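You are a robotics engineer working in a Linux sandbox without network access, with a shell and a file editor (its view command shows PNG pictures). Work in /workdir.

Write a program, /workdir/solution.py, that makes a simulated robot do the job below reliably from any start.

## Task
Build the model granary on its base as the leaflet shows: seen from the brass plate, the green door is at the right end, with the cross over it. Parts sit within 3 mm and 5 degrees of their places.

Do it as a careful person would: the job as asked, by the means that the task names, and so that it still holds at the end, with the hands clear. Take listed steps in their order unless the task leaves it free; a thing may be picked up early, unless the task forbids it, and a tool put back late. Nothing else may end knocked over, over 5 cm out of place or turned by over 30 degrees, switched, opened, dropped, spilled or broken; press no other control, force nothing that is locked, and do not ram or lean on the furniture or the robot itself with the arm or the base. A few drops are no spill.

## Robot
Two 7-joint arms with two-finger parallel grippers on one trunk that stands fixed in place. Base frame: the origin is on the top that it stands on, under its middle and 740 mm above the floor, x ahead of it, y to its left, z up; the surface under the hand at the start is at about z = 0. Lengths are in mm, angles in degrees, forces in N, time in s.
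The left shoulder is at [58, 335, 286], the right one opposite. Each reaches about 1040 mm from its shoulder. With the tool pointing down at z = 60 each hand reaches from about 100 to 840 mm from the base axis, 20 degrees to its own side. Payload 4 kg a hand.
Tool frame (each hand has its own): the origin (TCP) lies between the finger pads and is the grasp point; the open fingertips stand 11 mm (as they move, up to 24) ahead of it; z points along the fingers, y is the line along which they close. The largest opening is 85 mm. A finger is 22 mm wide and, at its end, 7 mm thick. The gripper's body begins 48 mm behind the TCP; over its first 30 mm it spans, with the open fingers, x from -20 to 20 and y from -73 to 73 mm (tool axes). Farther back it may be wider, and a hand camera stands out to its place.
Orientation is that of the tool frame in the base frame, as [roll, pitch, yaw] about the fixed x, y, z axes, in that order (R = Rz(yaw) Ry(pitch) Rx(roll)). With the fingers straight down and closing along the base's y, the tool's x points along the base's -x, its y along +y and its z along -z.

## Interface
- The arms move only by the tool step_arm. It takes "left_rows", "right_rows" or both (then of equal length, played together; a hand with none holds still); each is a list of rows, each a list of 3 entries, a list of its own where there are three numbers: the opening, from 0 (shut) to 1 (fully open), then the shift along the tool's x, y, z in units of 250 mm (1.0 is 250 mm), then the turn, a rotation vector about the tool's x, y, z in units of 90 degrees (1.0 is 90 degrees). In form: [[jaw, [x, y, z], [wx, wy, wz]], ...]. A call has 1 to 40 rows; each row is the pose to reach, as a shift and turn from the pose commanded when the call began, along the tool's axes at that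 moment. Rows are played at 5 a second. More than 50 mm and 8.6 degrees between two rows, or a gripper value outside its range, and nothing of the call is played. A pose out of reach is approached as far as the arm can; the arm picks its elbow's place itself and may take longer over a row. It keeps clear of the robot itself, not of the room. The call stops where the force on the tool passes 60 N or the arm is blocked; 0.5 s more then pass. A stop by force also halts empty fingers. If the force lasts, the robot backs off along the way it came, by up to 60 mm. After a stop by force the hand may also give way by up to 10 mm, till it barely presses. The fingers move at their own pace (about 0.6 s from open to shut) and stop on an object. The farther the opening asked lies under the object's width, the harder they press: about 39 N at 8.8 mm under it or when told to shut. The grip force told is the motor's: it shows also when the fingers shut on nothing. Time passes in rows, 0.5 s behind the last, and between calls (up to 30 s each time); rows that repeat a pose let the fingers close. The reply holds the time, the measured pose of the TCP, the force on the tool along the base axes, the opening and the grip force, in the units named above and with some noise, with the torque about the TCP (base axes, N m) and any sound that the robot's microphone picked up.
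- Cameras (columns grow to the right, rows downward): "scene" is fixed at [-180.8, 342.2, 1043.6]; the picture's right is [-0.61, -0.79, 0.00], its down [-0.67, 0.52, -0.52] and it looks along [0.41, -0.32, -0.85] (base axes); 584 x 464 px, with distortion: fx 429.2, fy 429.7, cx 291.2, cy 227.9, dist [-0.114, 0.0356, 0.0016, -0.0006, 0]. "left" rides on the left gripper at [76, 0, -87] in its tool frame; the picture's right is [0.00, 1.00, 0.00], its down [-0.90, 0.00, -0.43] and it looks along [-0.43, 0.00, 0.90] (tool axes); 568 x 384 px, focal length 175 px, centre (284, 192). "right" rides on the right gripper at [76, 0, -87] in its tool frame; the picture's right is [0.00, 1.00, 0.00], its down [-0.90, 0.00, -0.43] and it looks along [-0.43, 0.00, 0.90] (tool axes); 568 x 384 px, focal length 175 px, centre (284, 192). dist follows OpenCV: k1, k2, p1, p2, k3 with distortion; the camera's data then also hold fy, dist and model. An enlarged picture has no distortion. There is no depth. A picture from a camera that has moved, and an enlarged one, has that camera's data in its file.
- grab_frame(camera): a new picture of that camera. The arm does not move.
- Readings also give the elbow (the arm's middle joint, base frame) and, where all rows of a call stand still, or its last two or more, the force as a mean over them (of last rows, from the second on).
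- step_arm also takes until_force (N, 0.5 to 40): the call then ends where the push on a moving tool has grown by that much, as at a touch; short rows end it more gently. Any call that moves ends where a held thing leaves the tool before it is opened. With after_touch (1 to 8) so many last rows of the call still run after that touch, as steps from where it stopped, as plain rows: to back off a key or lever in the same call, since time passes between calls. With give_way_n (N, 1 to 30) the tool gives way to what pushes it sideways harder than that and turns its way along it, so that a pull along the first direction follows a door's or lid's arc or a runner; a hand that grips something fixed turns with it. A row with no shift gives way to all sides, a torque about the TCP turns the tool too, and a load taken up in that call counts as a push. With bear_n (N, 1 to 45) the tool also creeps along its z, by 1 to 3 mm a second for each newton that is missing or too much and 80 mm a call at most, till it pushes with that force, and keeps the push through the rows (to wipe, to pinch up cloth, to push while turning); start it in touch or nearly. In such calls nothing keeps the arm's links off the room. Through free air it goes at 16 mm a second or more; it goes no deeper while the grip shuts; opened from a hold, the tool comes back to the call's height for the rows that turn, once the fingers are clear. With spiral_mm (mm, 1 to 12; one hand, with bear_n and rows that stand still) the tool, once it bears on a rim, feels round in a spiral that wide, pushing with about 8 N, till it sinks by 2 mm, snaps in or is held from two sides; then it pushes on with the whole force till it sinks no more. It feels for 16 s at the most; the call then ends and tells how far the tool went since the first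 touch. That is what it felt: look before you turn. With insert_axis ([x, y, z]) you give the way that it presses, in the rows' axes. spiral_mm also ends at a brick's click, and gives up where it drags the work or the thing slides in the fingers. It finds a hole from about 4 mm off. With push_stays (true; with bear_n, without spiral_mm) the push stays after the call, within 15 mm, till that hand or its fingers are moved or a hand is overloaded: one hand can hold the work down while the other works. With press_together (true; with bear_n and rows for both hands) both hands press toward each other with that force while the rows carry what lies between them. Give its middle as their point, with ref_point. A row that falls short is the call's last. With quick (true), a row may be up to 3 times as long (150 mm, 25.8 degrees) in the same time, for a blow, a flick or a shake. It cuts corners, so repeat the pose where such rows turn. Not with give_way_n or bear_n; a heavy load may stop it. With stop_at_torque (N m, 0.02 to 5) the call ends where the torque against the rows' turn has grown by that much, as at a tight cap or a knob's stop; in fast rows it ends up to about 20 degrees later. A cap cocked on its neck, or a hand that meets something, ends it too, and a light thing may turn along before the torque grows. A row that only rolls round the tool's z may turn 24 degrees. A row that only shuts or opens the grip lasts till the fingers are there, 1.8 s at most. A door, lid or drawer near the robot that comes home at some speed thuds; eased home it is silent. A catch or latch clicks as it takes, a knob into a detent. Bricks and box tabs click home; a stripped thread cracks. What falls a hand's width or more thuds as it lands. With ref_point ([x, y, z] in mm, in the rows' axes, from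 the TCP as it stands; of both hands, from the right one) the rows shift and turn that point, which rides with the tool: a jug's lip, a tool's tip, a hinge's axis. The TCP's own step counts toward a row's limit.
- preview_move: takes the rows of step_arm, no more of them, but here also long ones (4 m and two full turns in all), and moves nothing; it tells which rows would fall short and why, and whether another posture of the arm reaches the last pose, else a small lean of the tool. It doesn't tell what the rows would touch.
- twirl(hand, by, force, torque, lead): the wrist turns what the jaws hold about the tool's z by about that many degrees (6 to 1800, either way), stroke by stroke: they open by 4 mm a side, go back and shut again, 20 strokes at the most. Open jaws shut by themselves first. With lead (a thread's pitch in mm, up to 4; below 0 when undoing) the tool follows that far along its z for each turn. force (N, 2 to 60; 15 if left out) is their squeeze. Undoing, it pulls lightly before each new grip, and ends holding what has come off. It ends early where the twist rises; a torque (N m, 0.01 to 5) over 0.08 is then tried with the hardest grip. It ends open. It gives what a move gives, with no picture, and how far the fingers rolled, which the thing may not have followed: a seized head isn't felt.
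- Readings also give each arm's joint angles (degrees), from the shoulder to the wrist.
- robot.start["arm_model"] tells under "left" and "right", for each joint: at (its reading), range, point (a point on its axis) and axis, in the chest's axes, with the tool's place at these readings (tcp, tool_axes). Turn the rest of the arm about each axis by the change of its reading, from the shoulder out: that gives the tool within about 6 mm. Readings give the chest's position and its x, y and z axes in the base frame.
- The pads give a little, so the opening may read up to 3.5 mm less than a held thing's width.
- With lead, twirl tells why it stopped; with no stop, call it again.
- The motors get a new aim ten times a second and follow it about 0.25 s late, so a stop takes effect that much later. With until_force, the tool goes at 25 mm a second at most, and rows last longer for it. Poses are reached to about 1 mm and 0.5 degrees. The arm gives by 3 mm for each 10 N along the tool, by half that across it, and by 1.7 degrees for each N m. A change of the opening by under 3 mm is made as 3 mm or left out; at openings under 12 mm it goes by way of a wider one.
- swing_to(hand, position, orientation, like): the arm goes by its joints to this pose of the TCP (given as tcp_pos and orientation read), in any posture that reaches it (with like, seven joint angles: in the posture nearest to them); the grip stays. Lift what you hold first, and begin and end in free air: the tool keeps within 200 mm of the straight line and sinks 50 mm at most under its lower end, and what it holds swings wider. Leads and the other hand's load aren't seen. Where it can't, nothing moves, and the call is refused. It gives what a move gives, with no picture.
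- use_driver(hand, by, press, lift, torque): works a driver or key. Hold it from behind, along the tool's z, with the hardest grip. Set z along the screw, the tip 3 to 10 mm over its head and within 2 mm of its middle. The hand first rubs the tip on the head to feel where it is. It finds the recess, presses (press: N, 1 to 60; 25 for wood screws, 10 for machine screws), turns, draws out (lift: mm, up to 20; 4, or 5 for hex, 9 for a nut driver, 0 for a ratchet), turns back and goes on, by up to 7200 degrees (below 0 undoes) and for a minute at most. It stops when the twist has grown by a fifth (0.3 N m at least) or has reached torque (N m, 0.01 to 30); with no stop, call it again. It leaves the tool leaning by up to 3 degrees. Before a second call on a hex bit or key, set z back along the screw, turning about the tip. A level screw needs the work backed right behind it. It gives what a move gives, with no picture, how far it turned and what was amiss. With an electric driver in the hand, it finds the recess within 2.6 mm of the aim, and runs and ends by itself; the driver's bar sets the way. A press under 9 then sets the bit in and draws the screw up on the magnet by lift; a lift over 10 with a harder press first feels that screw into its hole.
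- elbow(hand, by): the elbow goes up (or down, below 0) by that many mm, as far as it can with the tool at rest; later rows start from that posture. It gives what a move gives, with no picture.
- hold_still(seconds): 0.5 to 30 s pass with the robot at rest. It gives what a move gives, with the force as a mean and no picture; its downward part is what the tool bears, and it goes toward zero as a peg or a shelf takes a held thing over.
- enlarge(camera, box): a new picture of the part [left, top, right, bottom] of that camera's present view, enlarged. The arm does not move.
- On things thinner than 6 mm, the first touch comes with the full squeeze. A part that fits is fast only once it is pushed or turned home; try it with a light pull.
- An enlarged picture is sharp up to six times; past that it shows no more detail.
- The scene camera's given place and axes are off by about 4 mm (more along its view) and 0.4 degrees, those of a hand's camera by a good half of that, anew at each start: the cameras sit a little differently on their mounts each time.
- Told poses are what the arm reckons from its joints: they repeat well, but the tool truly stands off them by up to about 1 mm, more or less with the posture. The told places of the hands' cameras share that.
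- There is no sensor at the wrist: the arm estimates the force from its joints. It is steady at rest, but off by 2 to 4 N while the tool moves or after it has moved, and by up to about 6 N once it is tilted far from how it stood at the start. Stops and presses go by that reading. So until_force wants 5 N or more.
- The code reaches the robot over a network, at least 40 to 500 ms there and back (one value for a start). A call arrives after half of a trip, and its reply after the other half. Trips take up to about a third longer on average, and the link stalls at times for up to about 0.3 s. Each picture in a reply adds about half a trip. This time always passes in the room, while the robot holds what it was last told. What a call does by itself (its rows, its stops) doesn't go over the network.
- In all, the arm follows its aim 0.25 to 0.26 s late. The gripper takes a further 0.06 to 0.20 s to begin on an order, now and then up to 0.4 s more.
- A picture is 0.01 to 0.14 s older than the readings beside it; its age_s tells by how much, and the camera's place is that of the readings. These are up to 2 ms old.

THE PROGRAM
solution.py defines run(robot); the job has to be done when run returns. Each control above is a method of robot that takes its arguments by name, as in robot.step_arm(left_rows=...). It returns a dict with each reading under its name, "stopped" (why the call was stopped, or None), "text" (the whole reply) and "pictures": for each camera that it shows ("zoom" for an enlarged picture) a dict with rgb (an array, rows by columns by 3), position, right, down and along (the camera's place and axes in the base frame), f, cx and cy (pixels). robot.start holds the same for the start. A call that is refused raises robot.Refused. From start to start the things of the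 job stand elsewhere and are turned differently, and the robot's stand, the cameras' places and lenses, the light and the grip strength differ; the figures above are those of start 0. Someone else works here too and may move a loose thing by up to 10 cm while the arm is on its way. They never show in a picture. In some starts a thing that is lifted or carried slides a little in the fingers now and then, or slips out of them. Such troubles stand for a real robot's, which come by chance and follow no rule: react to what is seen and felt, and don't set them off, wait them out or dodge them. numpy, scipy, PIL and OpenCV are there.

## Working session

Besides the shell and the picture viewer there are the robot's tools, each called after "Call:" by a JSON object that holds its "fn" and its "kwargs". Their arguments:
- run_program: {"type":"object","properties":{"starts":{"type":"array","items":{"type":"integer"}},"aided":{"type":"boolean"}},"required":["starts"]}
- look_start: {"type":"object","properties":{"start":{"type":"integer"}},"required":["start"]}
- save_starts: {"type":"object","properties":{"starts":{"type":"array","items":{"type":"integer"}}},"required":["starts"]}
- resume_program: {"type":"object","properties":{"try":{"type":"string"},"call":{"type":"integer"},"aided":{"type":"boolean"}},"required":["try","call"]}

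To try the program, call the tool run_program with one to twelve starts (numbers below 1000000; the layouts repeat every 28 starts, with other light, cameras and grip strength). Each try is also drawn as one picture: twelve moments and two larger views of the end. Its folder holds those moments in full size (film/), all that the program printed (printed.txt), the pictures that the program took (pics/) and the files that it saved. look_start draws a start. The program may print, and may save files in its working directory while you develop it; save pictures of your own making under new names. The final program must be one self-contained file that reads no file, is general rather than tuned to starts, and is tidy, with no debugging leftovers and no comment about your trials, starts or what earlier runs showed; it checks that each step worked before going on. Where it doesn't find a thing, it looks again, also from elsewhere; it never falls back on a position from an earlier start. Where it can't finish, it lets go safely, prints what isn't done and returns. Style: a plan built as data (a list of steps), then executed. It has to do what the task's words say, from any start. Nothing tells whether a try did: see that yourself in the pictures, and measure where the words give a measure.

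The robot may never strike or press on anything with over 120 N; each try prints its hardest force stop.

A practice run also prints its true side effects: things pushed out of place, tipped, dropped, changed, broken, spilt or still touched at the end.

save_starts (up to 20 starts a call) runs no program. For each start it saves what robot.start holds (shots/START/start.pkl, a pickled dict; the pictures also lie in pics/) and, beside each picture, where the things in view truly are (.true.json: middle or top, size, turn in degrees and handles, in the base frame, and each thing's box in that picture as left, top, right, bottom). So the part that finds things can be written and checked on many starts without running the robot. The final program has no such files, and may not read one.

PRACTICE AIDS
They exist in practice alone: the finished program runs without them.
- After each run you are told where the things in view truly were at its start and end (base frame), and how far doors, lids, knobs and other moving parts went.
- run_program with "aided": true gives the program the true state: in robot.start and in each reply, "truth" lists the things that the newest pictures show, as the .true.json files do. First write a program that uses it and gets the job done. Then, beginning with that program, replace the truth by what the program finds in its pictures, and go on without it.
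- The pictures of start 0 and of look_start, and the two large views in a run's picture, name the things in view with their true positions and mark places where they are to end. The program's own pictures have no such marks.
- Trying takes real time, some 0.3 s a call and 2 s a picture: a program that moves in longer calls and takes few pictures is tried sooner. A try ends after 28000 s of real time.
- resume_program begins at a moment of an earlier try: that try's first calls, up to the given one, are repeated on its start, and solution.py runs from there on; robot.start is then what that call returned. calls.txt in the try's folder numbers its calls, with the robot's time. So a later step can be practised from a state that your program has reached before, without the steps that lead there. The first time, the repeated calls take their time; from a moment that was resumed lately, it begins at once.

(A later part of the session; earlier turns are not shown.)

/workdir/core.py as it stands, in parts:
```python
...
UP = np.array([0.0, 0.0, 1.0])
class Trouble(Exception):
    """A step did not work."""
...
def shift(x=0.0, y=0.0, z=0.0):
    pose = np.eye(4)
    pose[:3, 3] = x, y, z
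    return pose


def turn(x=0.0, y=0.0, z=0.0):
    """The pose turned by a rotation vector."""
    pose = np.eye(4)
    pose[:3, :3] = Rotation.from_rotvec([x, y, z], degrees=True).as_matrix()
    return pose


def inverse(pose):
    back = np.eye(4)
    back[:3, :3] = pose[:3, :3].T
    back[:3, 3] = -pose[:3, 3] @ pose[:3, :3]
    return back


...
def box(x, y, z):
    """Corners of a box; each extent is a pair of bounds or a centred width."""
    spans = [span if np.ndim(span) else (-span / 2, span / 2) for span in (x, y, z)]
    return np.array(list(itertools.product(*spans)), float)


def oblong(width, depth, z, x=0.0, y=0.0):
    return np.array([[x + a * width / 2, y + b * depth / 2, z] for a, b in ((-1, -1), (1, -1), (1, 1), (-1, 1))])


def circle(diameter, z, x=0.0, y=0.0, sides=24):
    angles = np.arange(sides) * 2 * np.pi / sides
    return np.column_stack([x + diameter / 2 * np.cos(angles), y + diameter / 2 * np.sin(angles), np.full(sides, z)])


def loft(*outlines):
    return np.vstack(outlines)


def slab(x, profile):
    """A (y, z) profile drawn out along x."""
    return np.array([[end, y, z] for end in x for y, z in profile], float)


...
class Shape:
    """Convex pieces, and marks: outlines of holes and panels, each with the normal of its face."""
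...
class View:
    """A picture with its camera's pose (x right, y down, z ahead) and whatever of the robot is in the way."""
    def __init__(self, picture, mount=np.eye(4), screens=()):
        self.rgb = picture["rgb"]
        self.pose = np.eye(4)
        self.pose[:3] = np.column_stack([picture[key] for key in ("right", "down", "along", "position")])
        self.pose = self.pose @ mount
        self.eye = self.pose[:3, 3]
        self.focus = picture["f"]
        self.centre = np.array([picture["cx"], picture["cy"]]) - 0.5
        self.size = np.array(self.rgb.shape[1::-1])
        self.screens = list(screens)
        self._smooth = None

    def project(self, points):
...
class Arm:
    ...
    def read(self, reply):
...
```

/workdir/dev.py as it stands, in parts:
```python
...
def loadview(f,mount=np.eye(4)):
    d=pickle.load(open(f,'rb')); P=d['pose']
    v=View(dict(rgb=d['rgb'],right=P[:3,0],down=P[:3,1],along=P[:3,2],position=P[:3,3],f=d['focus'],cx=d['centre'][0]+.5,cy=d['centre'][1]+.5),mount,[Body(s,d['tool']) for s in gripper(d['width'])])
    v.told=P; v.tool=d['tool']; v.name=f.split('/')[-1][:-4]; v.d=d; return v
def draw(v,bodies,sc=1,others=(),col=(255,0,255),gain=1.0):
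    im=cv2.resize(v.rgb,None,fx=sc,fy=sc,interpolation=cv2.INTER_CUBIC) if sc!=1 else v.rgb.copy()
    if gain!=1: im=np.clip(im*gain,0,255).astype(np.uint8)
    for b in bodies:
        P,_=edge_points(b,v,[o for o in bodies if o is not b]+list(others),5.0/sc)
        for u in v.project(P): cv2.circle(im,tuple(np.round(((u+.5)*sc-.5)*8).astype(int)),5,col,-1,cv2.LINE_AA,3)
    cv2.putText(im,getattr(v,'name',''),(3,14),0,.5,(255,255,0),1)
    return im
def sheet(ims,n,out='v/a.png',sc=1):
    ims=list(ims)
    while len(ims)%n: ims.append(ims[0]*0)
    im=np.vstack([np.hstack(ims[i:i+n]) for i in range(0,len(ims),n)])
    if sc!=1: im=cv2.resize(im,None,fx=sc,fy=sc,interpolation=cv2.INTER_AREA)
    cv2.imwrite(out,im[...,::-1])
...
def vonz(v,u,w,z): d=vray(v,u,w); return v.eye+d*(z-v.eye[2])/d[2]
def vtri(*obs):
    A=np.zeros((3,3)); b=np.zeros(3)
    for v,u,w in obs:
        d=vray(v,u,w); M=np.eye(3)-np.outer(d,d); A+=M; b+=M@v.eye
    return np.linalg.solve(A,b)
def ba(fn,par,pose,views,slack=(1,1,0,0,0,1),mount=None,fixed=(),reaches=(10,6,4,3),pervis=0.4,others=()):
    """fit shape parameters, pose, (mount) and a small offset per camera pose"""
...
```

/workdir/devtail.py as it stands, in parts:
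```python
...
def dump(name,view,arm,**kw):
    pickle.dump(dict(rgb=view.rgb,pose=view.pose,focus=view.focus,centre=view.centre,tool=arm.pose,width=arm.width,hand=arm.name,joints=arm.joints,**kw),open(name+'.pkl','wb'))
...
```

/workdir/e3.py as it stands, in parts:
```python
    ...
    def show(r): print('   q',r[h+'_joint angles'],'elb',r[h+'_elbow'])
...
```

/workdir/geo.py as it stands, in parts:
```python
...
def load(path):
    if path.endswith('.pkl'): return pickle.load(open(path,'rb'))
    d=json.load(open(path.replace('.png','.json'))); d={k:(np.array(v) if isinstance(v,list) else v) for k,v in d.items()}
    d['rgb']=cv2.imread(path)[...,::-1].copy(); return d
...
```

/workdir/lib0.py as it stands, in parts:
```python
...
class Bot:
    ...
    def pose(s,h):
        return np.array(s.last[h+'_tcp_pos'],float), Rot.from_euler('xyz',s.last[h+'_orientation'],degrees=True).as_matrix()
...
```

```bash
cd /workdir && cat > m4.py <<'EOF'
from dev import *
M=pickle.load(open('mountR0.pkl','rb'))
L=lambda n,M=M:[loadview(f,M) for f in sorted(glob.glob(f'runs/012_start0/{n}_*.pkl'))]
ims=[]
V=L('wall')
def wall(g,Lw,T,H,RL,RW,RH,d1,d2):
    return Shape([box(Lw,(g-T/2+d1,g+T/2+d1),(RH,H)),box(Lw,(-g-T/2+d2,-g+T/2+d2),(RH,H)),box(RL,RW,(0,RH))])
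par,b,_=ba(wall,dict(g=20,Lw=199,T=5,H=71,RL=220,RW=70,RH=17,d1=0,d2=0),shift(598.5,-504.5,0)@turn(z=-82),V,reaches=(10,8,6,4,3),fixed=('g',))
ims+=[draw(v,[b],gain=1.3) for v in V[1:4]]
V=L('cross')
def cross(tx,ty,z0,px,py,z1,s,sx,H,aw,a0,a1):
    return Shape([box(tx,ty,(0,z0)),box(px,py,(z0,z1)),box(sx,s,(z1,H)),box(sx,aw,(a0,a1))])
par,b,_=ba(cross,dict(tx=8,ty=12,z0=9,px=16,py=16,z1=17,s=8,sx=8,H=60,aw=34,a0=39,a1=47),shift(557,-268,0)@turn(z=13),V,reaches=(20,14,10,6,4))
ims+=[draw(v,[b],gain=1.3) for v in (V[0],V[2],V[3])]
V=L('pinn')
def pinn(tx,ty,z0,px,z1,w0,w1,z2,zb,d):
    ball=np.vstack([circle(d*np.cos(a),zb+d/2*np.sin(a),sides=12) for a in np.radians([-75,-45,-15,15,45,75])])
    return Shape([box(tx,ty,(0,z0)),box(px,px,(z0,z1)),loft(oblong(w0,w0,z1),oblong(w1,w1,z2)),ball])
for yaw in (-15,):
    par,b,_=ba(pinn,dict(tx=8,ty=12,z0=9,px=18,z1=16,w0=16,w1=4,z2=47,zb=50.5,d=8),shift(681.4,-645.2,0)@turn(z=yaw),V,reaches=(20,14,10,6,4))
ims+=[draw(v,[b],gain=1.3) for v in V]
sheet(ims,3)
ims=[]
V=L('roof',np.eye(4))
def roof(Lr,W,ze,zr,sx,sl,sw,sh,hl,hw,rw,rh):
    return Shape([slab((-Lr/2,Lr/2),[(-W/2,ze),(W/2,ze),(0,zr)]),box(2*sx-sl,rw,(30,rh))]+[box((s*sx-sl/2,s*sx+sl/2),sw,(30,sh)) for s in(-1,1)],[(oblong(hl,hw,sh,s*sx),UP) for s in(-1,1)])
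par,b,ML=ba(roof,dict(Lr=242,W=120,ze=5,zr=41,sx=104,sl=20.5,sw=20.5,sh=57,hl=11,hw=13,rw=14,rh=52),shift(503.6,42.5,0)@turn(z=-78.8),V,reaches=(14,10,6,4),mount=1,slack=(1,1,0,0,0,1))
pickle.dump(ML,open('mountL0.pkl','wb'))
ims+=[draw(v,[b]) for v in (V[0],V[1],V[7],V[9],V[10],V[14])]
V=L('cap',ML)
def cap(d,d0,h,hole):
    return Shape([loft(circle(d0,0,sides=32),circle(d,h,sides=32))],[(circle(hole,h),UP)])
par,b,_=ba(cap,dict(d=42,d0=42,h=11,hole=8),shift(346.08,172.88,0),V,slack=(1,1,0,0,0,0),reaches=(14,10,6,4))
ims+=[draw(v,[b]) for v in V]
sheet(ims,3,'v/b.png')
sheet([draw(v,[]) for v in L('tray',ML)+L('mast',ML)+L('leaf')],3,'v/c.png')
EOF
python m4.py
```

```text
{'g': 20.0, 'Lw': 199.33, 'T': 6.09, 'H': 71.2, 'RL': 221.32, 'RW': 70.6, 'RH': 16.38, 'd1': -0.37, 'd2': -0.37}
pose [ 598.11 -504.67    0.  ] [  0.     0.   -82.16] medres 0.21 view offs rms 0.09
{'tx': 5.42, 'ty': 9.1, 'z0': 10.7, 'px': 16.18, 'py': 16.2, 'z1': 18.78, 's': 7.75, 'sx': 7.85, 'H': 60.13, 'aw': 34.05, 'a0': 40.22, 'a1': 47.12}
pose [ 557.1 -267.6    0. ] [ 0.    0.   12.45] medres 0.36 view offs rms 0.09
{'tx': 4.96, 'ty': 10.17, 'z0': 10.17, 'px': 16.07, 'z1': 18.25, 'w0': 16.21, 'w1': 5.26, 'z2': 47.74, 'zb': 50.23, 'd': 8.16}
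pose [ 681.6  -645.23    0.  ] [  0.     0.   -16.99] medres 0.26 view offs rms 0.14
{'Lr': 242.9, 'W': 120.47, 'ze': 4.65, 'zr': 40.25, 'sx': 103.59, 'sl': 20.83, 'sw': 20.86, 'sh': 57.25, 'hl': 8.95, 'hw': 12.9, 'rw': 13.81, 'rh': 51.18}
pose [504.06  42.77   0.  ] [  0.     0.   -78.84] medres 0.29 view offs rms 0.05
mount [ 0.74 -0.34 -0.23 -0.09  0.05  0.  ] offs [-0.01  0.   -0.04  0.12  0.03  0.02 -0.    0.01  0.03 -0.11 -0.04  0.04 -0.   -0.01 -0.06]
{'d': 41.9, 'd0': 41.45, 'h': 7.57, 'hole': 6.92}
pose [346.   172.26   0.  ] [0. 0. 0.] medres 0.22 view offs rms 0.08
```

View /workdir/v/a.png

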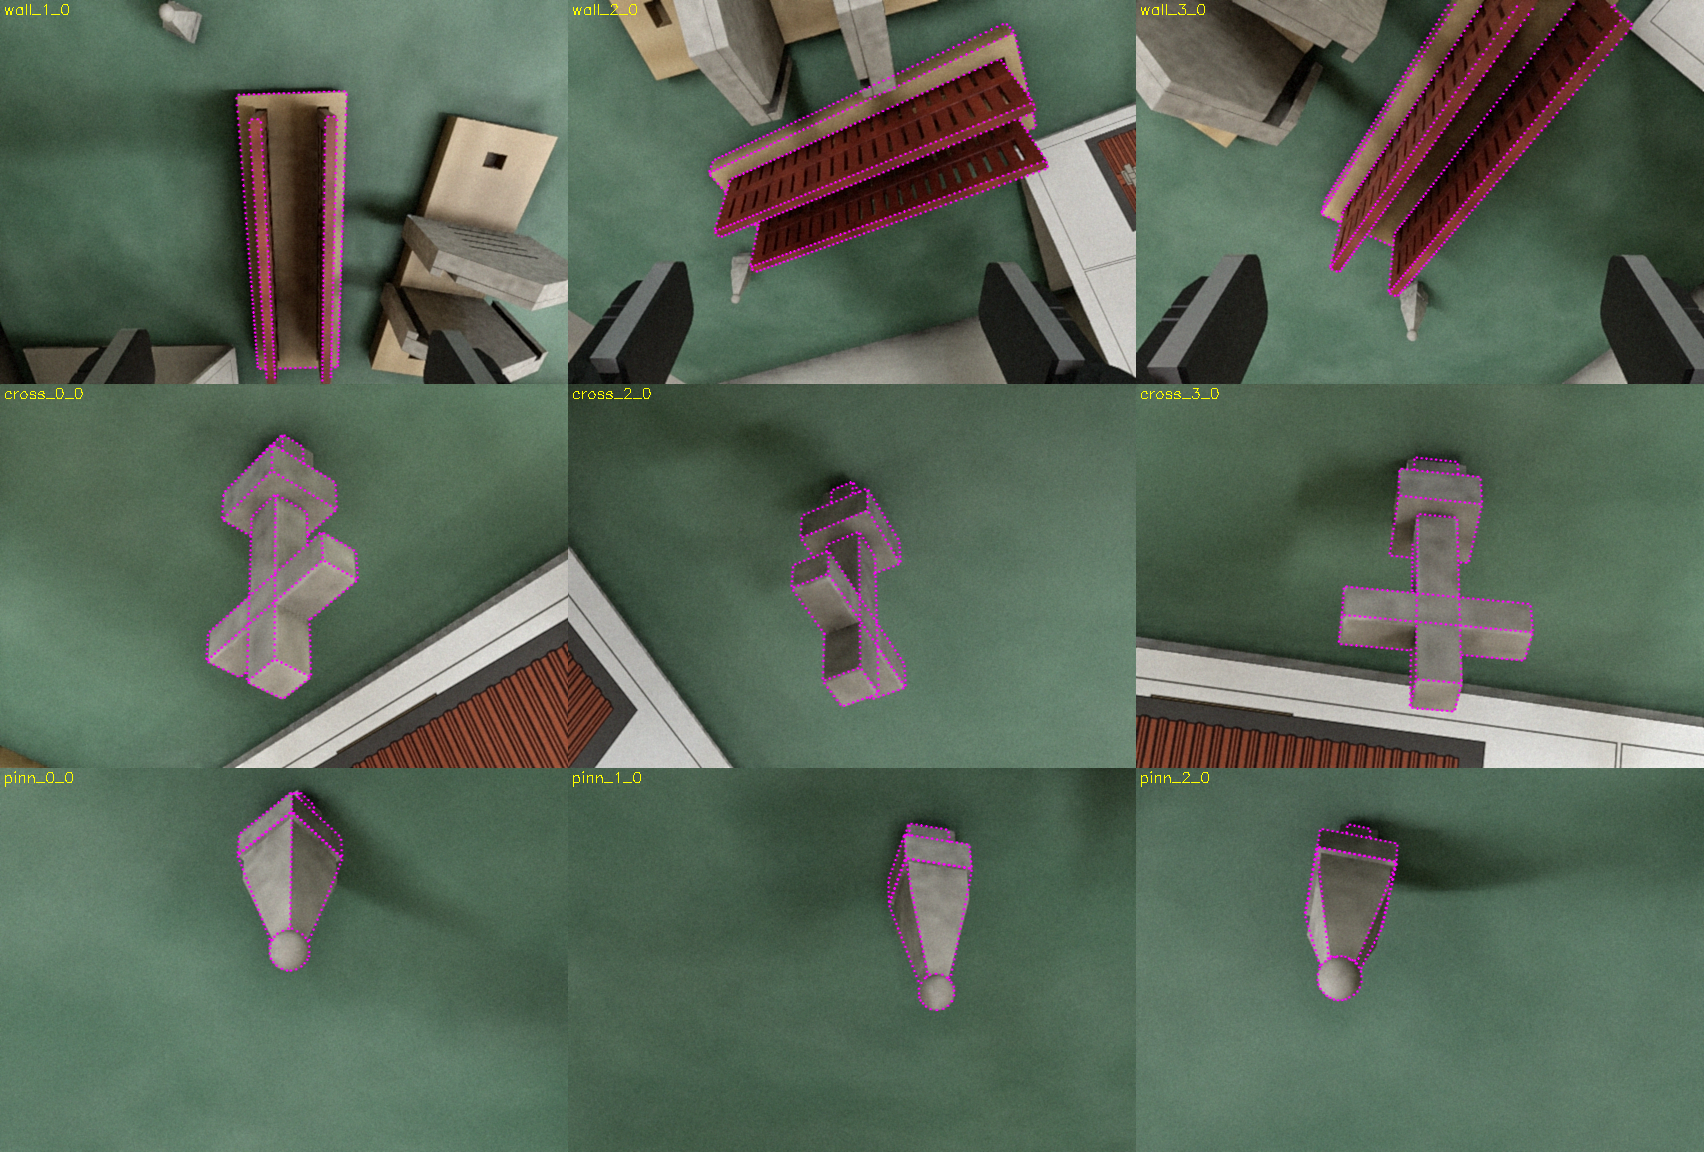

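View /workdir/v/b.png

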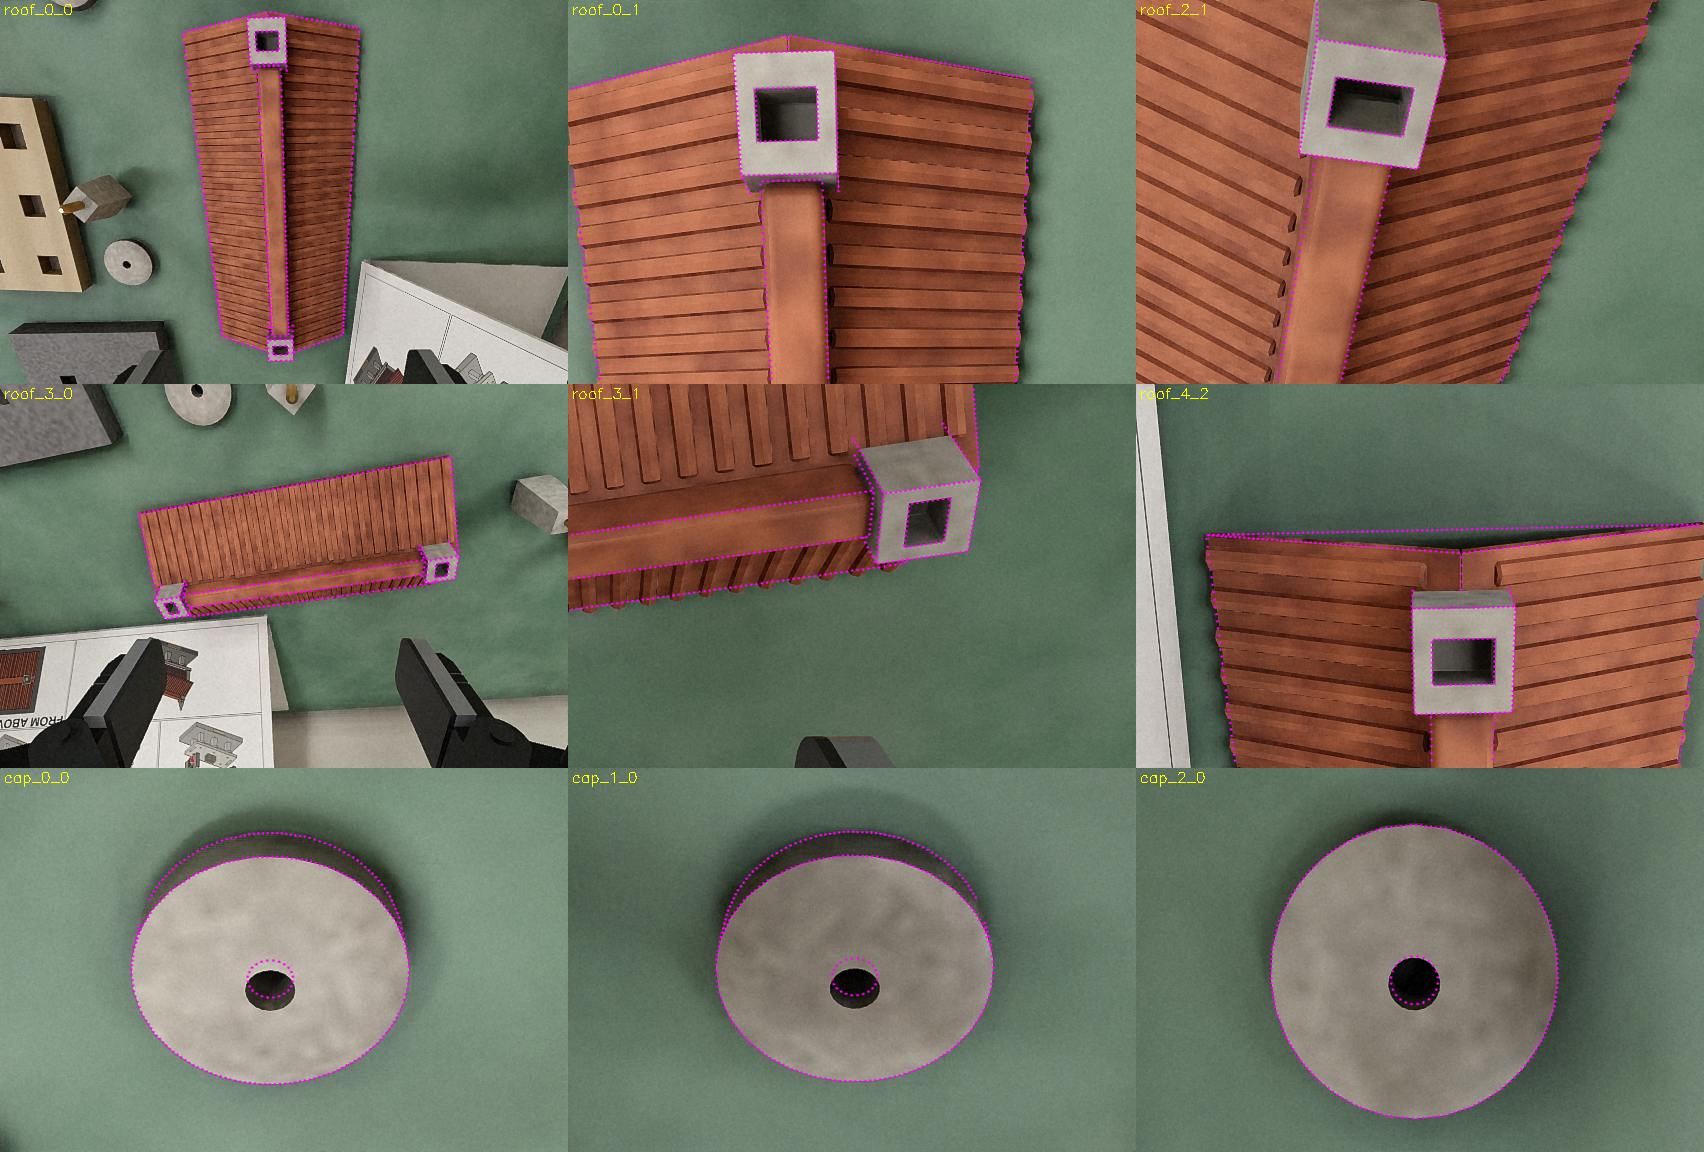

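View /workdir/v/c.png

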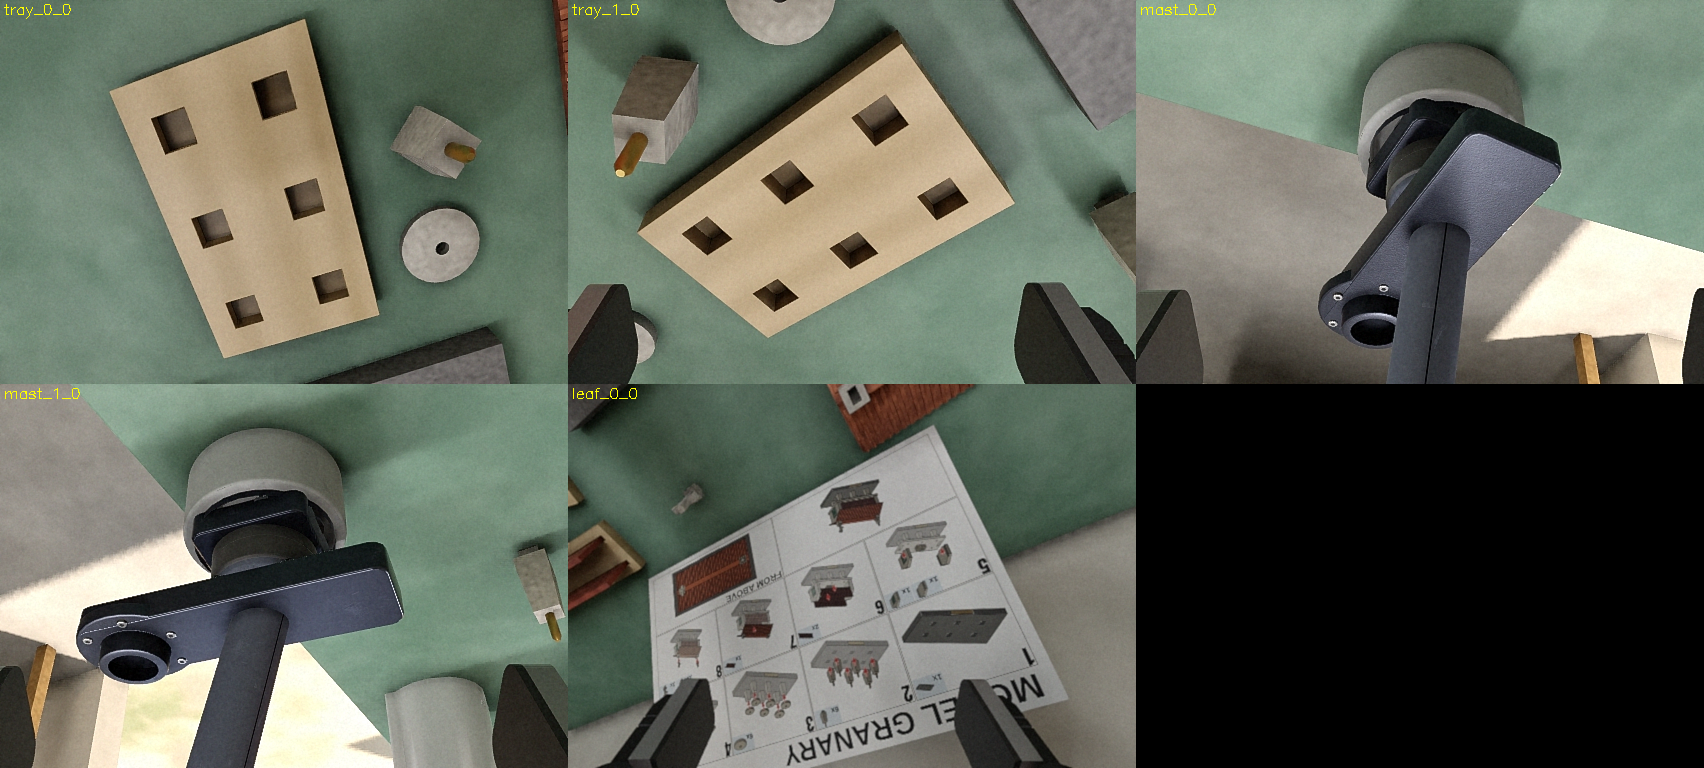

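```bash
cd /workdir && cat > m5.py <<'EOF'
from dev import *
import json, collections
S=collections.defaultdict(collections.Counter)
for s in range(28):
    seen={}
    for f in glob.glob(f'shots/{s}/pics/*.true.json'):
        for t in json.load(open(f))['things']: S[t['name']][tuple(t['size'])]+=1
for k,v in S.items(): print(k,dict(v))
M=pickle.load(open('mountR0.pkl','rb'));ML=pickle.load(open('mountL0.pkl','rb'))
L=lambda n,M=M:[loadview(f,M) for f in sorted(glob.glob(f'runs/012_start0/{n}_*.pkl'))]
T=L('tray',ML)
print('tray',vtri((T[0],305,19),(T[1],638-568,231)),vtri((T[0],379,315),(T[1],903-568,43)),vtri((T[0],224,357),(T[1],1014-568,203)),vtri((T[0],110,91),(T[1],768-568,337)))
m=L('mast',ML)
print('mast',vtri((m[0],1560-1136,166),(m[1],402,612-384)),vtri((m[0],1470-1136,132),(m[1],395,570-384)),vtri((m[0],1371-1136,327),(m[1],134,664-384)),vtri((m[0],1438-1136,240),(m[1],258,625-384)))
l=L('leaf')[0]; R=L('roof',ML)
print('leaf foot',vonz(l,934-568,426-384,0),vonz(l,649-568,578-384,0), vonz(R[0],362,261,0), vonz(R[6],372,561-384,0),vonz(R[6],545,585-384,0),vonz(R[9],1403-1136,618-384,0),vonz(R[9],1424-1136,708-384,0))
V=L('cap',ML)
def cap(d,d0,h,hole,h2):
    return Shape([loft(circle(d0,0,sides=32),circle(d,h,sides=32),circle(hole,h2,sides=32))],[(circle(hole,h2+.1),UP)])
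par,b,_=ba(cap,dict(d=42,d0=42,h=7.5,hole=7.3,h2=11),shift(346.08,172.3,0),V,slack=(1,1,0,0,0,0),reaches=(10,6,4))
EOF
python m5.py; python - <<'EOF'
import pickle
d=pickle.load(open('/workdir/shots/0/start.pkl','rb'))
print(d.keys()); print(d['pictures']['scene'].keys())
EOF
```

```text
granary base {(270.0, 141.0, 22.0): 84}
granary pillar {(22.0, 22.0, 77.0): 498}
pillar capstone {(42.0, 40.0, 11.0): 498}
granary floor {(232.0, 100.0, 37.0): 84}
door gable {(16.0, 94.0, 104.0): 84}
plain gable {(16.0, 94.0, 104.0): 84}
roof cross {(16.0, 34.0, 60.0): 12}
tray [321.27  93.01  15.93] [341.29 -54.91  16.55] [249.25 -66.64  16.47] [229.04  80.37  16.58]
mast [ 72.52 -23.05 102.89] [ 78.04  30.7  114.93] [-76.39   3.34 118.86] [ -2.39   0.86 107.08]
leaf foot [588.61  14.68   0.  ] [ 642.35 -406.78    0.  ] [587.22  11.24   0.  ] [590.44  11.26   0.  ] [778.93  37.36   0.  ] [593.94  13.51  -0.  ] [776.81  38.65   0.  ]
{'d': 41.9, 'd0': 41.45, 'h': 7.56, 'hole': 7.32, 'h2': 10.53}
pose [346.   172.26   0.  ] [0. 0. 0.] medres 0.15 view offs rms 0.08
dict_keys(['stopped', 'text', 'time', 'left_tcp_pos', 'left_orientation', 'left_ft_force', 'left_ft_torque', 'left_gripper_width', 'left_finger_force', 'left_joint angles', 'left_elbow', 'right_tcp_pos', 'right_orientation', 'right_ft_force', 'right_ft_torque', 'right_gripper_width', 'right_finger_force', 'right_joint angles', 'right_elbow', 'chest position', 'chest axes', 'pictures', 'arm_model'])
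dict_keys(['position', 'right', 'down', 'along', 'f', 'cx', 'cy', 'fy', 'dist', 'model', 'age_s', 'rgb'])
```

```bash
cd /workdir
cat > t1.py <<'EOF'
from dev import *
def sceneview(p):
    K=np.array([[p['f'],0,p['cx']-.5],[0,p['fy'],p['cy']-.5],[0,0,1]]); K2=K.copy(); K2[1,1]=p['f']
    return View({**p,'rgb':cv2.undistort(p['rgb'],K,np.array(p['dist']),None,K2)})
def warp(v,img,z,org,cell,shape):
    K=np.array([[v.focus,0,v.centre[0]],[0,v.focus,v.centre[1]],[0,0,1]])
    H=K@inverse(v.pose)[:3]@np.array([[cell,0,org[0]],[0,cell,org[1]],[0,0,z],[0,0,1]])
    out=cv2.warpPerspective(img,H,shape,flags=cv2.INTER_LINEAR|cv2.WARP_INVERSE_MAP)
    yy,xx=np.mgrid[:shape[1],:shape[0]]
    out[H[2,0]*xx+H[2,1]*yy+H[2,2]<=0]=0
    return out
if __name__=='__main__':
    d=pickle.load(open('shots/0/start.pkl','rb')); v=sceneview(d['pictures']['scene'])
    M=pickle.load(open('mountR0.pkl','rb')); l=loadview('runs/012_start0/leaf_0_0.pkl',M)
    print(vtri((v,174,80),(l,1070-568,700-384)))
    ims=[]
    for s in range(28):
        d=pickle.load(open(f'shots/{s}/start.pkl','rb')); v=sceneview(d['pictures']['scene'])
        im=warp(v,v.rgb,0,(-600,-1300),9,(230,280))
        for sy in(-330,0,330): cv2.circle(im,(int((60*(sy!=0)+600)/9),int((sy+1300)/9)),4,(255,0,0),-1)
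        for sy in(-330,330): cv2.circle(im,(int((60+600)/9),int((sy+1300)/9)),int(730/9),(255,255,0),1)
        im=im[::-1].copy(); cv2.putText(im,str(s),(3,14),0,.5,(255,255,0),1); ims.append(im)
        print(s,np.round(d['left_tcp_pos']),np.round(d['right_tcp_pos']),np.round(d['pictures']['scene']['position']), np.round(d['arm_model']['left']['point'][0]))
    sheet(ims,7)
EOF
python t1.py
```

```text
[723.64  25.86 282.17]
0 [422. 182. 294.] [ 430. -163.  257.] [-181.  342. 1044.] [  60.  330. -128.]
1 [422. 182. 310.] [ 438. -142.  314.] [-262.  331.  949.] [  60.  330. -128.]
2 [509. 583. 250.] [375.  25. 302.] [ 40. 994. 918.] [  60.  330. -128.]
3 [455. 596. 274.] [372.  57. 296.] [187. 991. 824.] [  60.  330. -128.]
4 [379. 261. 315.] [371. -60. 304.] [-603.  642. 1538.] [  60.  330. -128.]
5 [501. 210. 253.] [ 435. -150.  352.] [-220.  316.  958.] [  60.  330. -128.]
6 [431. 617. 273.] [377.  14. 298.] [ -8. 831. 935.] [  60.  330. -128.]
7 [447. 550. 312.] [372.  56. 283.] [  -9. 1096.  821.] [  60.  330. -128.]
8 [399. 484. 308.] [375.  29. 326.] [-227. 1290.  868.] [  60.  330. -128.]
9 [453.  81. 295.] [ 361. -284.  340.] [-273.  284.  966.] [  60.  330. -128.]
10 [434. 153. 302.] [ 418. -191.  261.] [-297.  338.  880.] [  60.  330. -128.]
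11 [432. 158. 311.] [ 486. -244.  270.] [-366.  359.  931.] [  60.  330. -128.]
12 [394. 500. 322.] [374.  38. 307.] [-216.  966.  746.] [  60.  330. -128.]
13 [502. 370. 254.] [374. -33. 336.] [ -44. -701.  968.] [  60.  330. -128.]
14 [433. 155. 304.] [ 447. -310.  308.] [-270.  318.  866.] [  60.  330. -128.]
15 [412. 630. 308.] [369.  73. 341.] [181. 955. 735.] [  60.  330. -128.]
16 [434. 153. 343.] [ 421. -185.  266.] [-95. 391. 961.] [  60.  330. -128.]
17 [433. 154. 290.] [ 485. -245.  300.] [-230.  345.  891.] [  60.  330. -128.]
18 [542.  30. 333.] [ 417. -350.  330.] [-335.  618. 1213.] [  60.  330. -128.]
19 [451. 304. 351.] [452. -85. 256.] [-150. -887. 1202.] [  60.  330. -128.]
20 [446. 111. 264.] [ 523. -255.  267.] [-236. -354. 1463.] [  60.  330. -128.]
21 [447. 637. 302.] [375.  35. 319.] [-347. 1397. 1342.] [  60.  330. -128.]
22 [543. -25. 304.] [ 458. -421.  266.] [  595. -1122.   777.] [  60.  330. -128.]
23 [482. 252. 300.] [ 510. -188.  244.] [ -583. -1438.  1194.] [  60.  330. -128.]
24 [521. 349. 261.] [536. -93. 277.] [1075. -514.  794.] [  60.  330. -128.]
25 [435. 641. 264.] [376.  16. 298.] [-606. -394.  875.] [  60.  330. -128.]
26 [434. 153. 341.] [ 431. -159.  283.] [-217. -930. 1207.] [  60.  330. -128.]
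27 [449. 307. 307.] [368. -78. 345.] [1318. -554. 1178.] [  60.  330. -128.]
```

View /workdir/v/a.png

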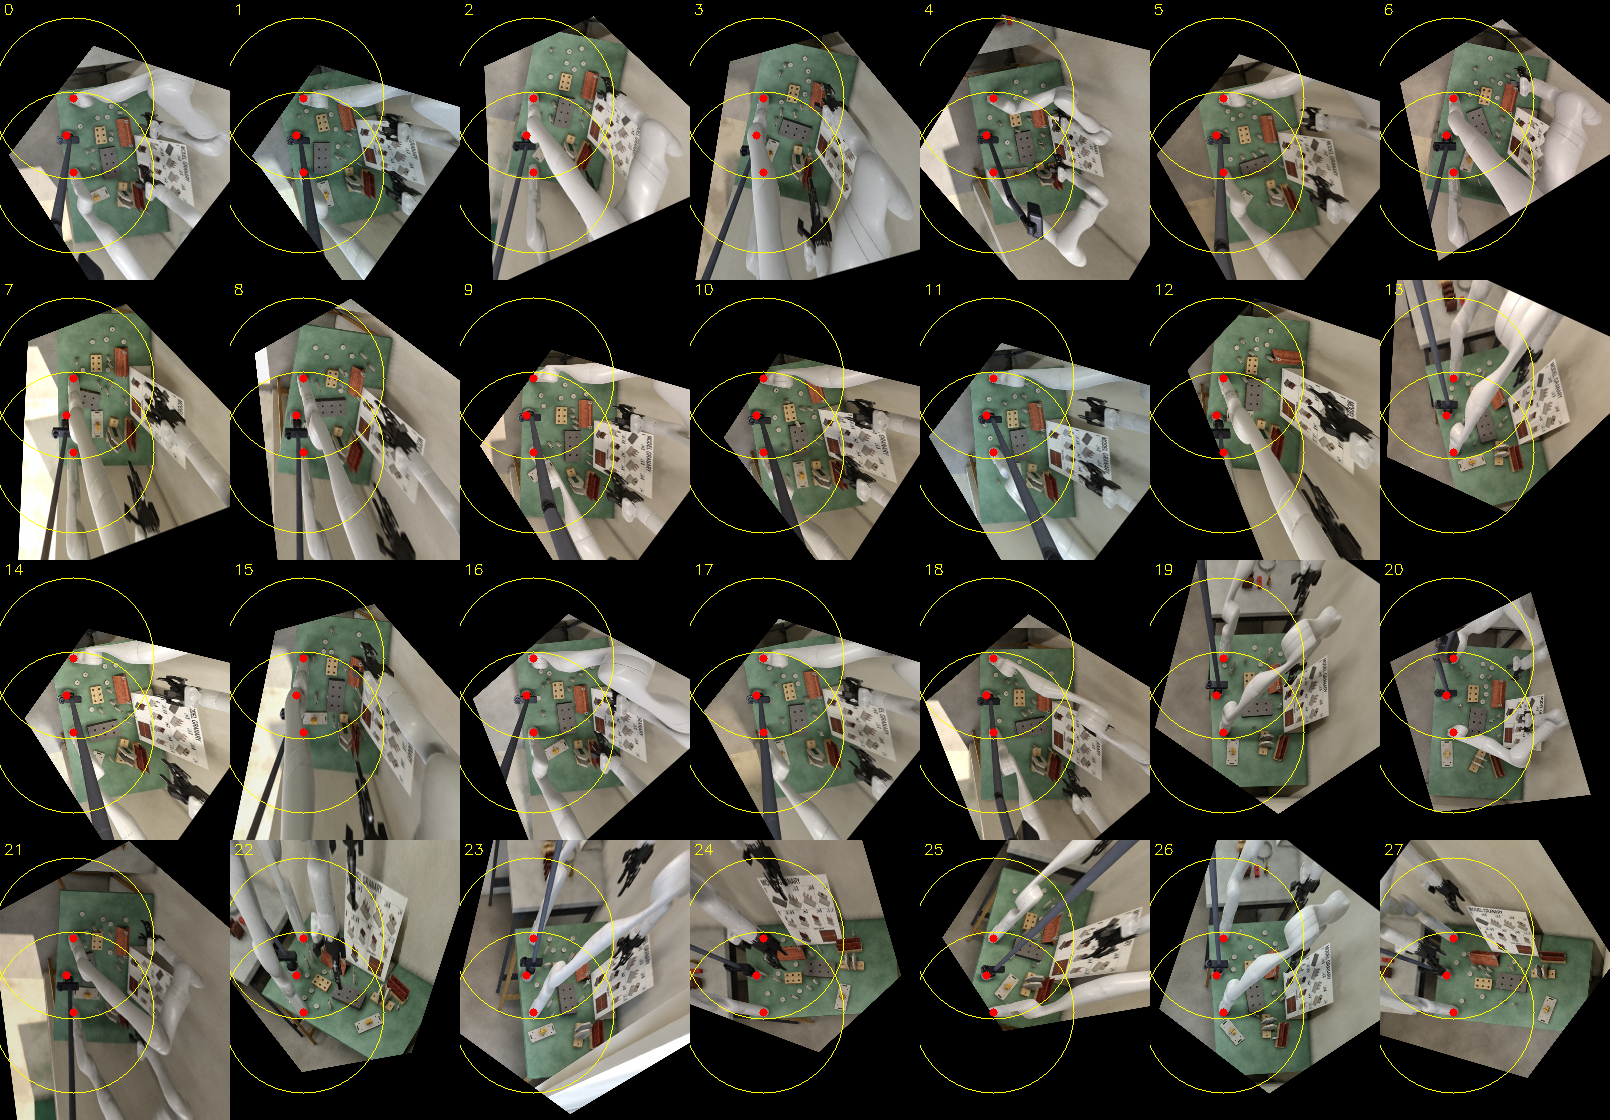

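```bash
cd /workdir && cat > t2.py <<'EOF'
from t1 import *
ims=[]
for s in range(28):
    d=pickle.load(open(f'shots/{s}/start.pkl','rb')); row=[]
    for c in ('scene','left','right'):
        im=cv2.GaussianBlur(d['pictures'][c]['rgb'].astype(np.float32),(0,0),1)+6
        r=np.log(im[...,1]/im[...,0]); b=np.log(im[...,1]/im[...,2])
        m=(r>.17)&(b>0.03)&(im[...,1]>40); n=(~m)&(np.abs(r)<.15)&(im[...,1]>80)
        row.append('%.2f %.2f [%.2f %.2f] n %.2f %.2f'%(np.median(r[m]),np.median(b[m]),*np.percentile(r[m],[5,95]),np.median(r[n]),np.median(b[n])))
    print(s,' | '.join(row))
EOF
python t2.py
```

```text
0 0.22 0.15 [0.19 0.26] n -0.02 0.05 | 0.20 0.17 [0.17 0.24] n -0.03 0.07 | 0.22 0.15 [0.18 0.27] n -0.02 0.06
1 0.28 0.17 [0.23 0.34] n 0.05 0.01 | 0.20 0.27 [0.17 0.24] n -0.06 0.12 | 0.22 0.23 [0.18 0.27] n -0.03 0.10
2 0.19 0.19 [0.17 0.24] n -0.04 0.07 | 0.21 0.16 [0.17 0.25] n -0.01 0.04 | 0.19 0.20 [0.17 0.23] n -0.04 0.12
3 0.23 0.17 [0.18 0.28] n -0.02 0.07 | 0.20 0.20 [0.17 0.23] n -0.03 0.08 | 0.19 0.26 [0.17 0.23] n -0.05 0.16
4 0.20 0.20 [0.18 0.25] n -0.05 0.08 | 0.19 0.22 [0.17 0.22] n -0.05 0.11 | 0.18 0.21 [0.17 0.21] n -0.05 0.13
5 0.18 0.28 [0.17 0.22] n -0.08 0.15 | 0.18 0.29 [0.17 0.19] n -0.07 0.19 | 0.18 0.30 [0.17 0.20] n -0.06 0.20
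6 0.19 0.22 [0.17 0.22] n -0.09 0.10 | 0.19 0.16 [0.17 0.23] n -0.04 0.03 | 0.20 0.20 [0.17 0.25] n -0.05 0.08
7 0.19 0.28 [0.17 0.23] n -0.04 0.13 | 0.18 0.30 [0.17 0.20] n -0.06 0.18 | 0.20 0.24 [0.17 0.24] n -0.03 0.13
8 0.21 0.21 [0.18 0.25] n -0.04 0.09 | 0.22 0.20 [0.19 0.27] n -0.00 0.08 | 0.20 0.22 [0.17 0.25] n -0.04 0.10
9 0.18 0.25 [0.17 0.22] n -0.07 0.12 | 0.19 0.23 [0.17 0.23] n -0.05 0.11 | 0.19 0.22 [0.17 0.23] n -0.06 0.12
10 0.18 0.28 [0.17 0.21] n -0.06 0.10 | 0.19 0.23 [0.17 0.24] n -0.04 0.10 | 0.19 0.27 [0.17 0.23] n -0.05 0.15
11 0.26 0.15 [0.22 0.30] n 0.04 0.02 | 0.18 0.24 [0.17 0.21] n -0.06 0.08 | 0.19 0.25 [0.17 0.23] n -0.05 0.10
12 0.19 0.26 [0.17 0.22] n -0.06 0.14 | 0.18 0.34 [0.17 0.20] n -0.07 0.19 | 0.19 0.30 [0.17 0.22] n -0.07 0.20
13 0.18 0.28 [0.17 0.20] n -0.08 0.14 | 0.18 0.24 [0.17 0.21] n -0.05 0.11 | 0.20 0.21 [0.17 0.24] n -0.04 0.10
14 0.18 0.25 [0.17 0.20] n -0.03 0.10 | 0.21 0.50 [0.17 0.30] n -0.03 0.20 | 0.18 0.28 [0.17 0.19] n -0.04 0.19
15 0.21 0.20 [0.18 0.26] n -0.03 0.09 | 0.20 0.19 [0.17 0.25] n -0.02 0.06 | 0.20 0.20 [0.17 0.27] n -0.04 0.08
16 0.19 0.20 [0.17 0.23] n -0.03 0.05 | 0.18 0.27 [0.17 0.21] n -0.05 0.13 | 0.18 0.25 [0.17 0.21] n -0.04 0.15
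17 0.20 0.20 [0.18 0.24] n -0.05 0.11 | 0.21 0.14 [0.17 0.25] n -0.02 0.06 | 0.20 0.15 [0.17 0.24] n -0.03 0.06
18 0.19 0.26 [0.17 0.23] n -0.07 0.12 | 0.18 0.29 [0.17 0.21] n -0.07 0.14 | 0.19 0.26 [0.17 0.23] n -0.06 0.15
19 0.19 0.23 [0.17 0.23] n -0.06 0.12 | 0.18 0.30 [0.17 0.19] n -0.09 0.11 | 0.21 0.18 [0.17 0.25] n -0.02 0.08
20 0.20 0.21 [0.17 0.24] n -0.06 0.09 | 0.18 0.25 [0.17 0.21] n -0.06 0.12 | 0.19 0.26 [0.17 0.22] n -0.06 0.11
21 0.21 0.22 [0.18 0.37] n -0.05 0.11 | 0.20 0.18 [0.17 0.25] n -0.02 0.06 | 0.22 0.17 [0.18 0.28] n -0.02 0.06
22 0.23 0.20 [0.19 0.27] n -0.02 0.10 | 0.19 0.22 [0.17 0.23] n -0.04 0.10 | 0.21 0.18 [0.18 0.26] n -0.02 0.10
23 0.20 0.17 [0.18 0.26] n -0.04 0.07 | 0.18 0.24 [0.17 0.22] n -0.04 0.09 | 0.19 0.24 [0.17 0.24] n -0.04 0.11
24 0.20 0.23 [0.17 0.24] n -0.07 0.11 | 0.18 0.24 [0.17 0.22] n -0.05 0.10 | 0.20 0.18 [0.17 0.24] n -0.04 0.08
25 0.19 0.26 [0.17 0.23] n -0.06 0.12 | 0.19 0.27 [0.17 0.23] n -0.05 0.11 | 0.19 0.32 [0.17 0.22] n -0.06 0.18
26 0.24 0.19 [0.21 0.29] n 0.00 0.07 | 0.19 0.23 [0.17 0.24] n -0.03 0.11 | 0.20 0.20 [0.17 0.24] n -0.04 0.09
27 0.19 0.24 [0.17 0.24] n -0.05 0.13 | 0.18 0.23 [0.17 0.22] n -0.04 0.13 | 0.20 0.20 [0.17 0.26] n -0.02 0.09
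```

```bash
cd /workdir && python - <<'EOF'
import re
s=open('src/d_fit.py').read()
s=s.replace('''        self.rgb = picture["rgb"]
        self.pose = np.eye(4)
        self.pose[:3] = np.column_stack([picture[key] for key in ("right", "down", "along", "position")])
        self.pose = self.pose @ mount
        self.eye = self.pose[:3, 3]
        self.focus = picture["f"]
        self.centre = np.array([picture["cx"], picture["cy"]]) - 0.5
        self.size = np.array(self.rgb.shape[1::-1])
        self.screens = list(screens)
        self._smooth = None
''','''        self.rgb, self.focus = picture["rgb"], picture["f"]
        self.centre = np.array([picture["cx"], picture["cy"]]) - 0.5
        self.size = np.array(self.rgb.shape[1::-1])
        self.lens = np.array([[self.focus, 0.0, self.centre[0]], [0.0, self.focus, self.centre[1]], [0.0, 0.0, 1.0]])
        if "dist" in picture:
            self.rgb = cv2.undistort(self.rgb, self.lens, np.array(picture["dist"]))
        self.told = np.eye(4)
        self.told[:3] = np.column_stack([picture[key] for key in ("right", "down", "along", "position")])
        self.remount(mount)
        self.screens = list(screens)
        self._smooth = None

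    def remount(self, mount):
        self.pose = self.told @ mount
        self.eye = self.pose[:3, 3]
''')
open('src/d_fit.py','w').write(s)
EOF
cat > src/e_table.py <<'EOF'
# ---------------------------------------------------------------- the table top

class Grid:
    """Square cells over a part of the table, as the pixels of a map: x along its rows, y down its columns."""

    def __init__(self, low, high, cell):
        self.low, self.cell = np.array(low, float), cell
        self.size = tuple(int(count) for count in np.ceil((np.array(high) - low) / cell))
        self.points = np.stack(np.meshgrid(*map(np.arange, self.size)), -1) * cell + self.low

    def rectify(self, view, image, level):
        """The view's image laid on the plane at that height; zero where it shows nothing."""
        plane = np.array([[self.cell, 0, self.low[0]], [0, self.cell, self.low[1]], [0, 0, level], [0, 0, 1]])
        mapping = view.lens @ inverse(view.pose)[:3] @ plane
        flat = cv2.warpPerspective(image, mapping, self.size, flags=cv2.INTER_LINEAR | cv2.WARP_INVERSE_MAP)
        flat[np.add.outer(mapping[2, 1] * np.arange(self.size[1]), mapping[2, 0] * np.arange(self.size[0])) < -mapping[2, 2]] = 0
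        return flat


def tints(view):
    """How much greener than red, and than blue, each pixel is."""
    logs = np.log(cv2.GaussianBlur(view.rgb.astype(np.float32), (0, 0), 0.8) + 6.0)
    return logs[..., 1] - logs[..., 0], logs[..., 1] - logs[..., 2]


def table_tint(views):
    """The tints of the green table top in one camera's views."""
    red, blue = np.concatenate([np.reshape(tints(view), (2, -1)) for view in views], axis=1)
    counts, bounds = np.histogram(red, 40, (0.1, 0.5))
    green = np.abs(red - bounds[ndimage.gaussian_filter1d(counts, 2.0, mode="constant").argmax()]) < 0.05
    return np.median(red[green]), np.median(blue[green])


def table_outline(views):
    """The corners of the rectangle round all the table top that the views show."""
    grid = Grid((-1000, -1600), (1800, 1600), 8.0)
    green = np.zeros(grid.size[::-1], bool)
    for view in views:
        mask = ndimage.binary_opening(tints(view)[0] > table_tint([view])[0] - 0.09, iterations=2)
        green |= grid.rectify(view, mask.astype(np.float32), 0.0) > 0.5
    labels, count = ndimage.label(ndimage.binary_closing(ndimage.binary_opening(green, iterations=2), iterations=5))
    if not count:
        raise Trouble("the table is not in view")
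    points = grid.points[labels == 1 + np.bincount(labels.ravel())[1:].argmax()]
    return cv2.boxPoints(cv2.minAreaRect(points.astype(np.float32))).astype(float)


EOF
cat src/a_geom.py src/b_grip.py src/d_fit.py src/e_table.py src/f_arm.py > core.py
cat > t3.py <<'EOF'
from dev import *
ims=[]
for s in range(28):
    d=pickle.load(open(f'shots/{s}/start.pkl','rb')); V=[View(p) for p in d['pictures'].values()]
    C=table_outline(V); g=Grid((-600,-1300),(1470,1220),9)
    im=g.rectify(V[0],V[0].rgb,0); cv2.polylines(im,[np.round((C-g.low)/9).astype(np.int32)],True,(255,0,255),1)
    im=im[::-1].copy(); cv2.putText(im,str(s),(3,14),0,.5,(255,255,0),1); ims.append(im)
    print(s,np.sort(np.linalg.norm(C-np.roll(C,1,0),axis=1)[:2]).round(),end='; ')
sheet(ims,7)
EOF
python t3.py
```

```text
0 [ 856. 1397.]; 1 [ 855. 1376.]; 2 [ 860. 1384.]; 3 [ 855. 1392.]; 4 [ 874. 1374.]; 5 [ 849. 1384.]; 6 [ 855. 1377.]; 7 [ 852. 1374.]; 8 [ 866. 1357.]; 9 [ 856. 1361.]; 10 [ 859. 1382.]; 11 [ 859. 1365.]; 12 [ 862. 1384.]; 13 [ 861. 1379.]; 14 [ 865. 1375.]; 15 [ 849. 1396.]; 16 [ 860. 1363.]; 17 [ 850. 1365.]; 18 [ 852. 1360.]; 19 [ 853. 1381.]; 20 [ 866. 1370.]; 21 [ 867. 1366.]; 22 [ 867. 1369.]; 23 [ 866. 1378.]; 24 [ 849. 1357.]; 25 [ 872. 1369.]; 26 [ 857. 1375.]; 27 [ 861. 1389.]; 
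```

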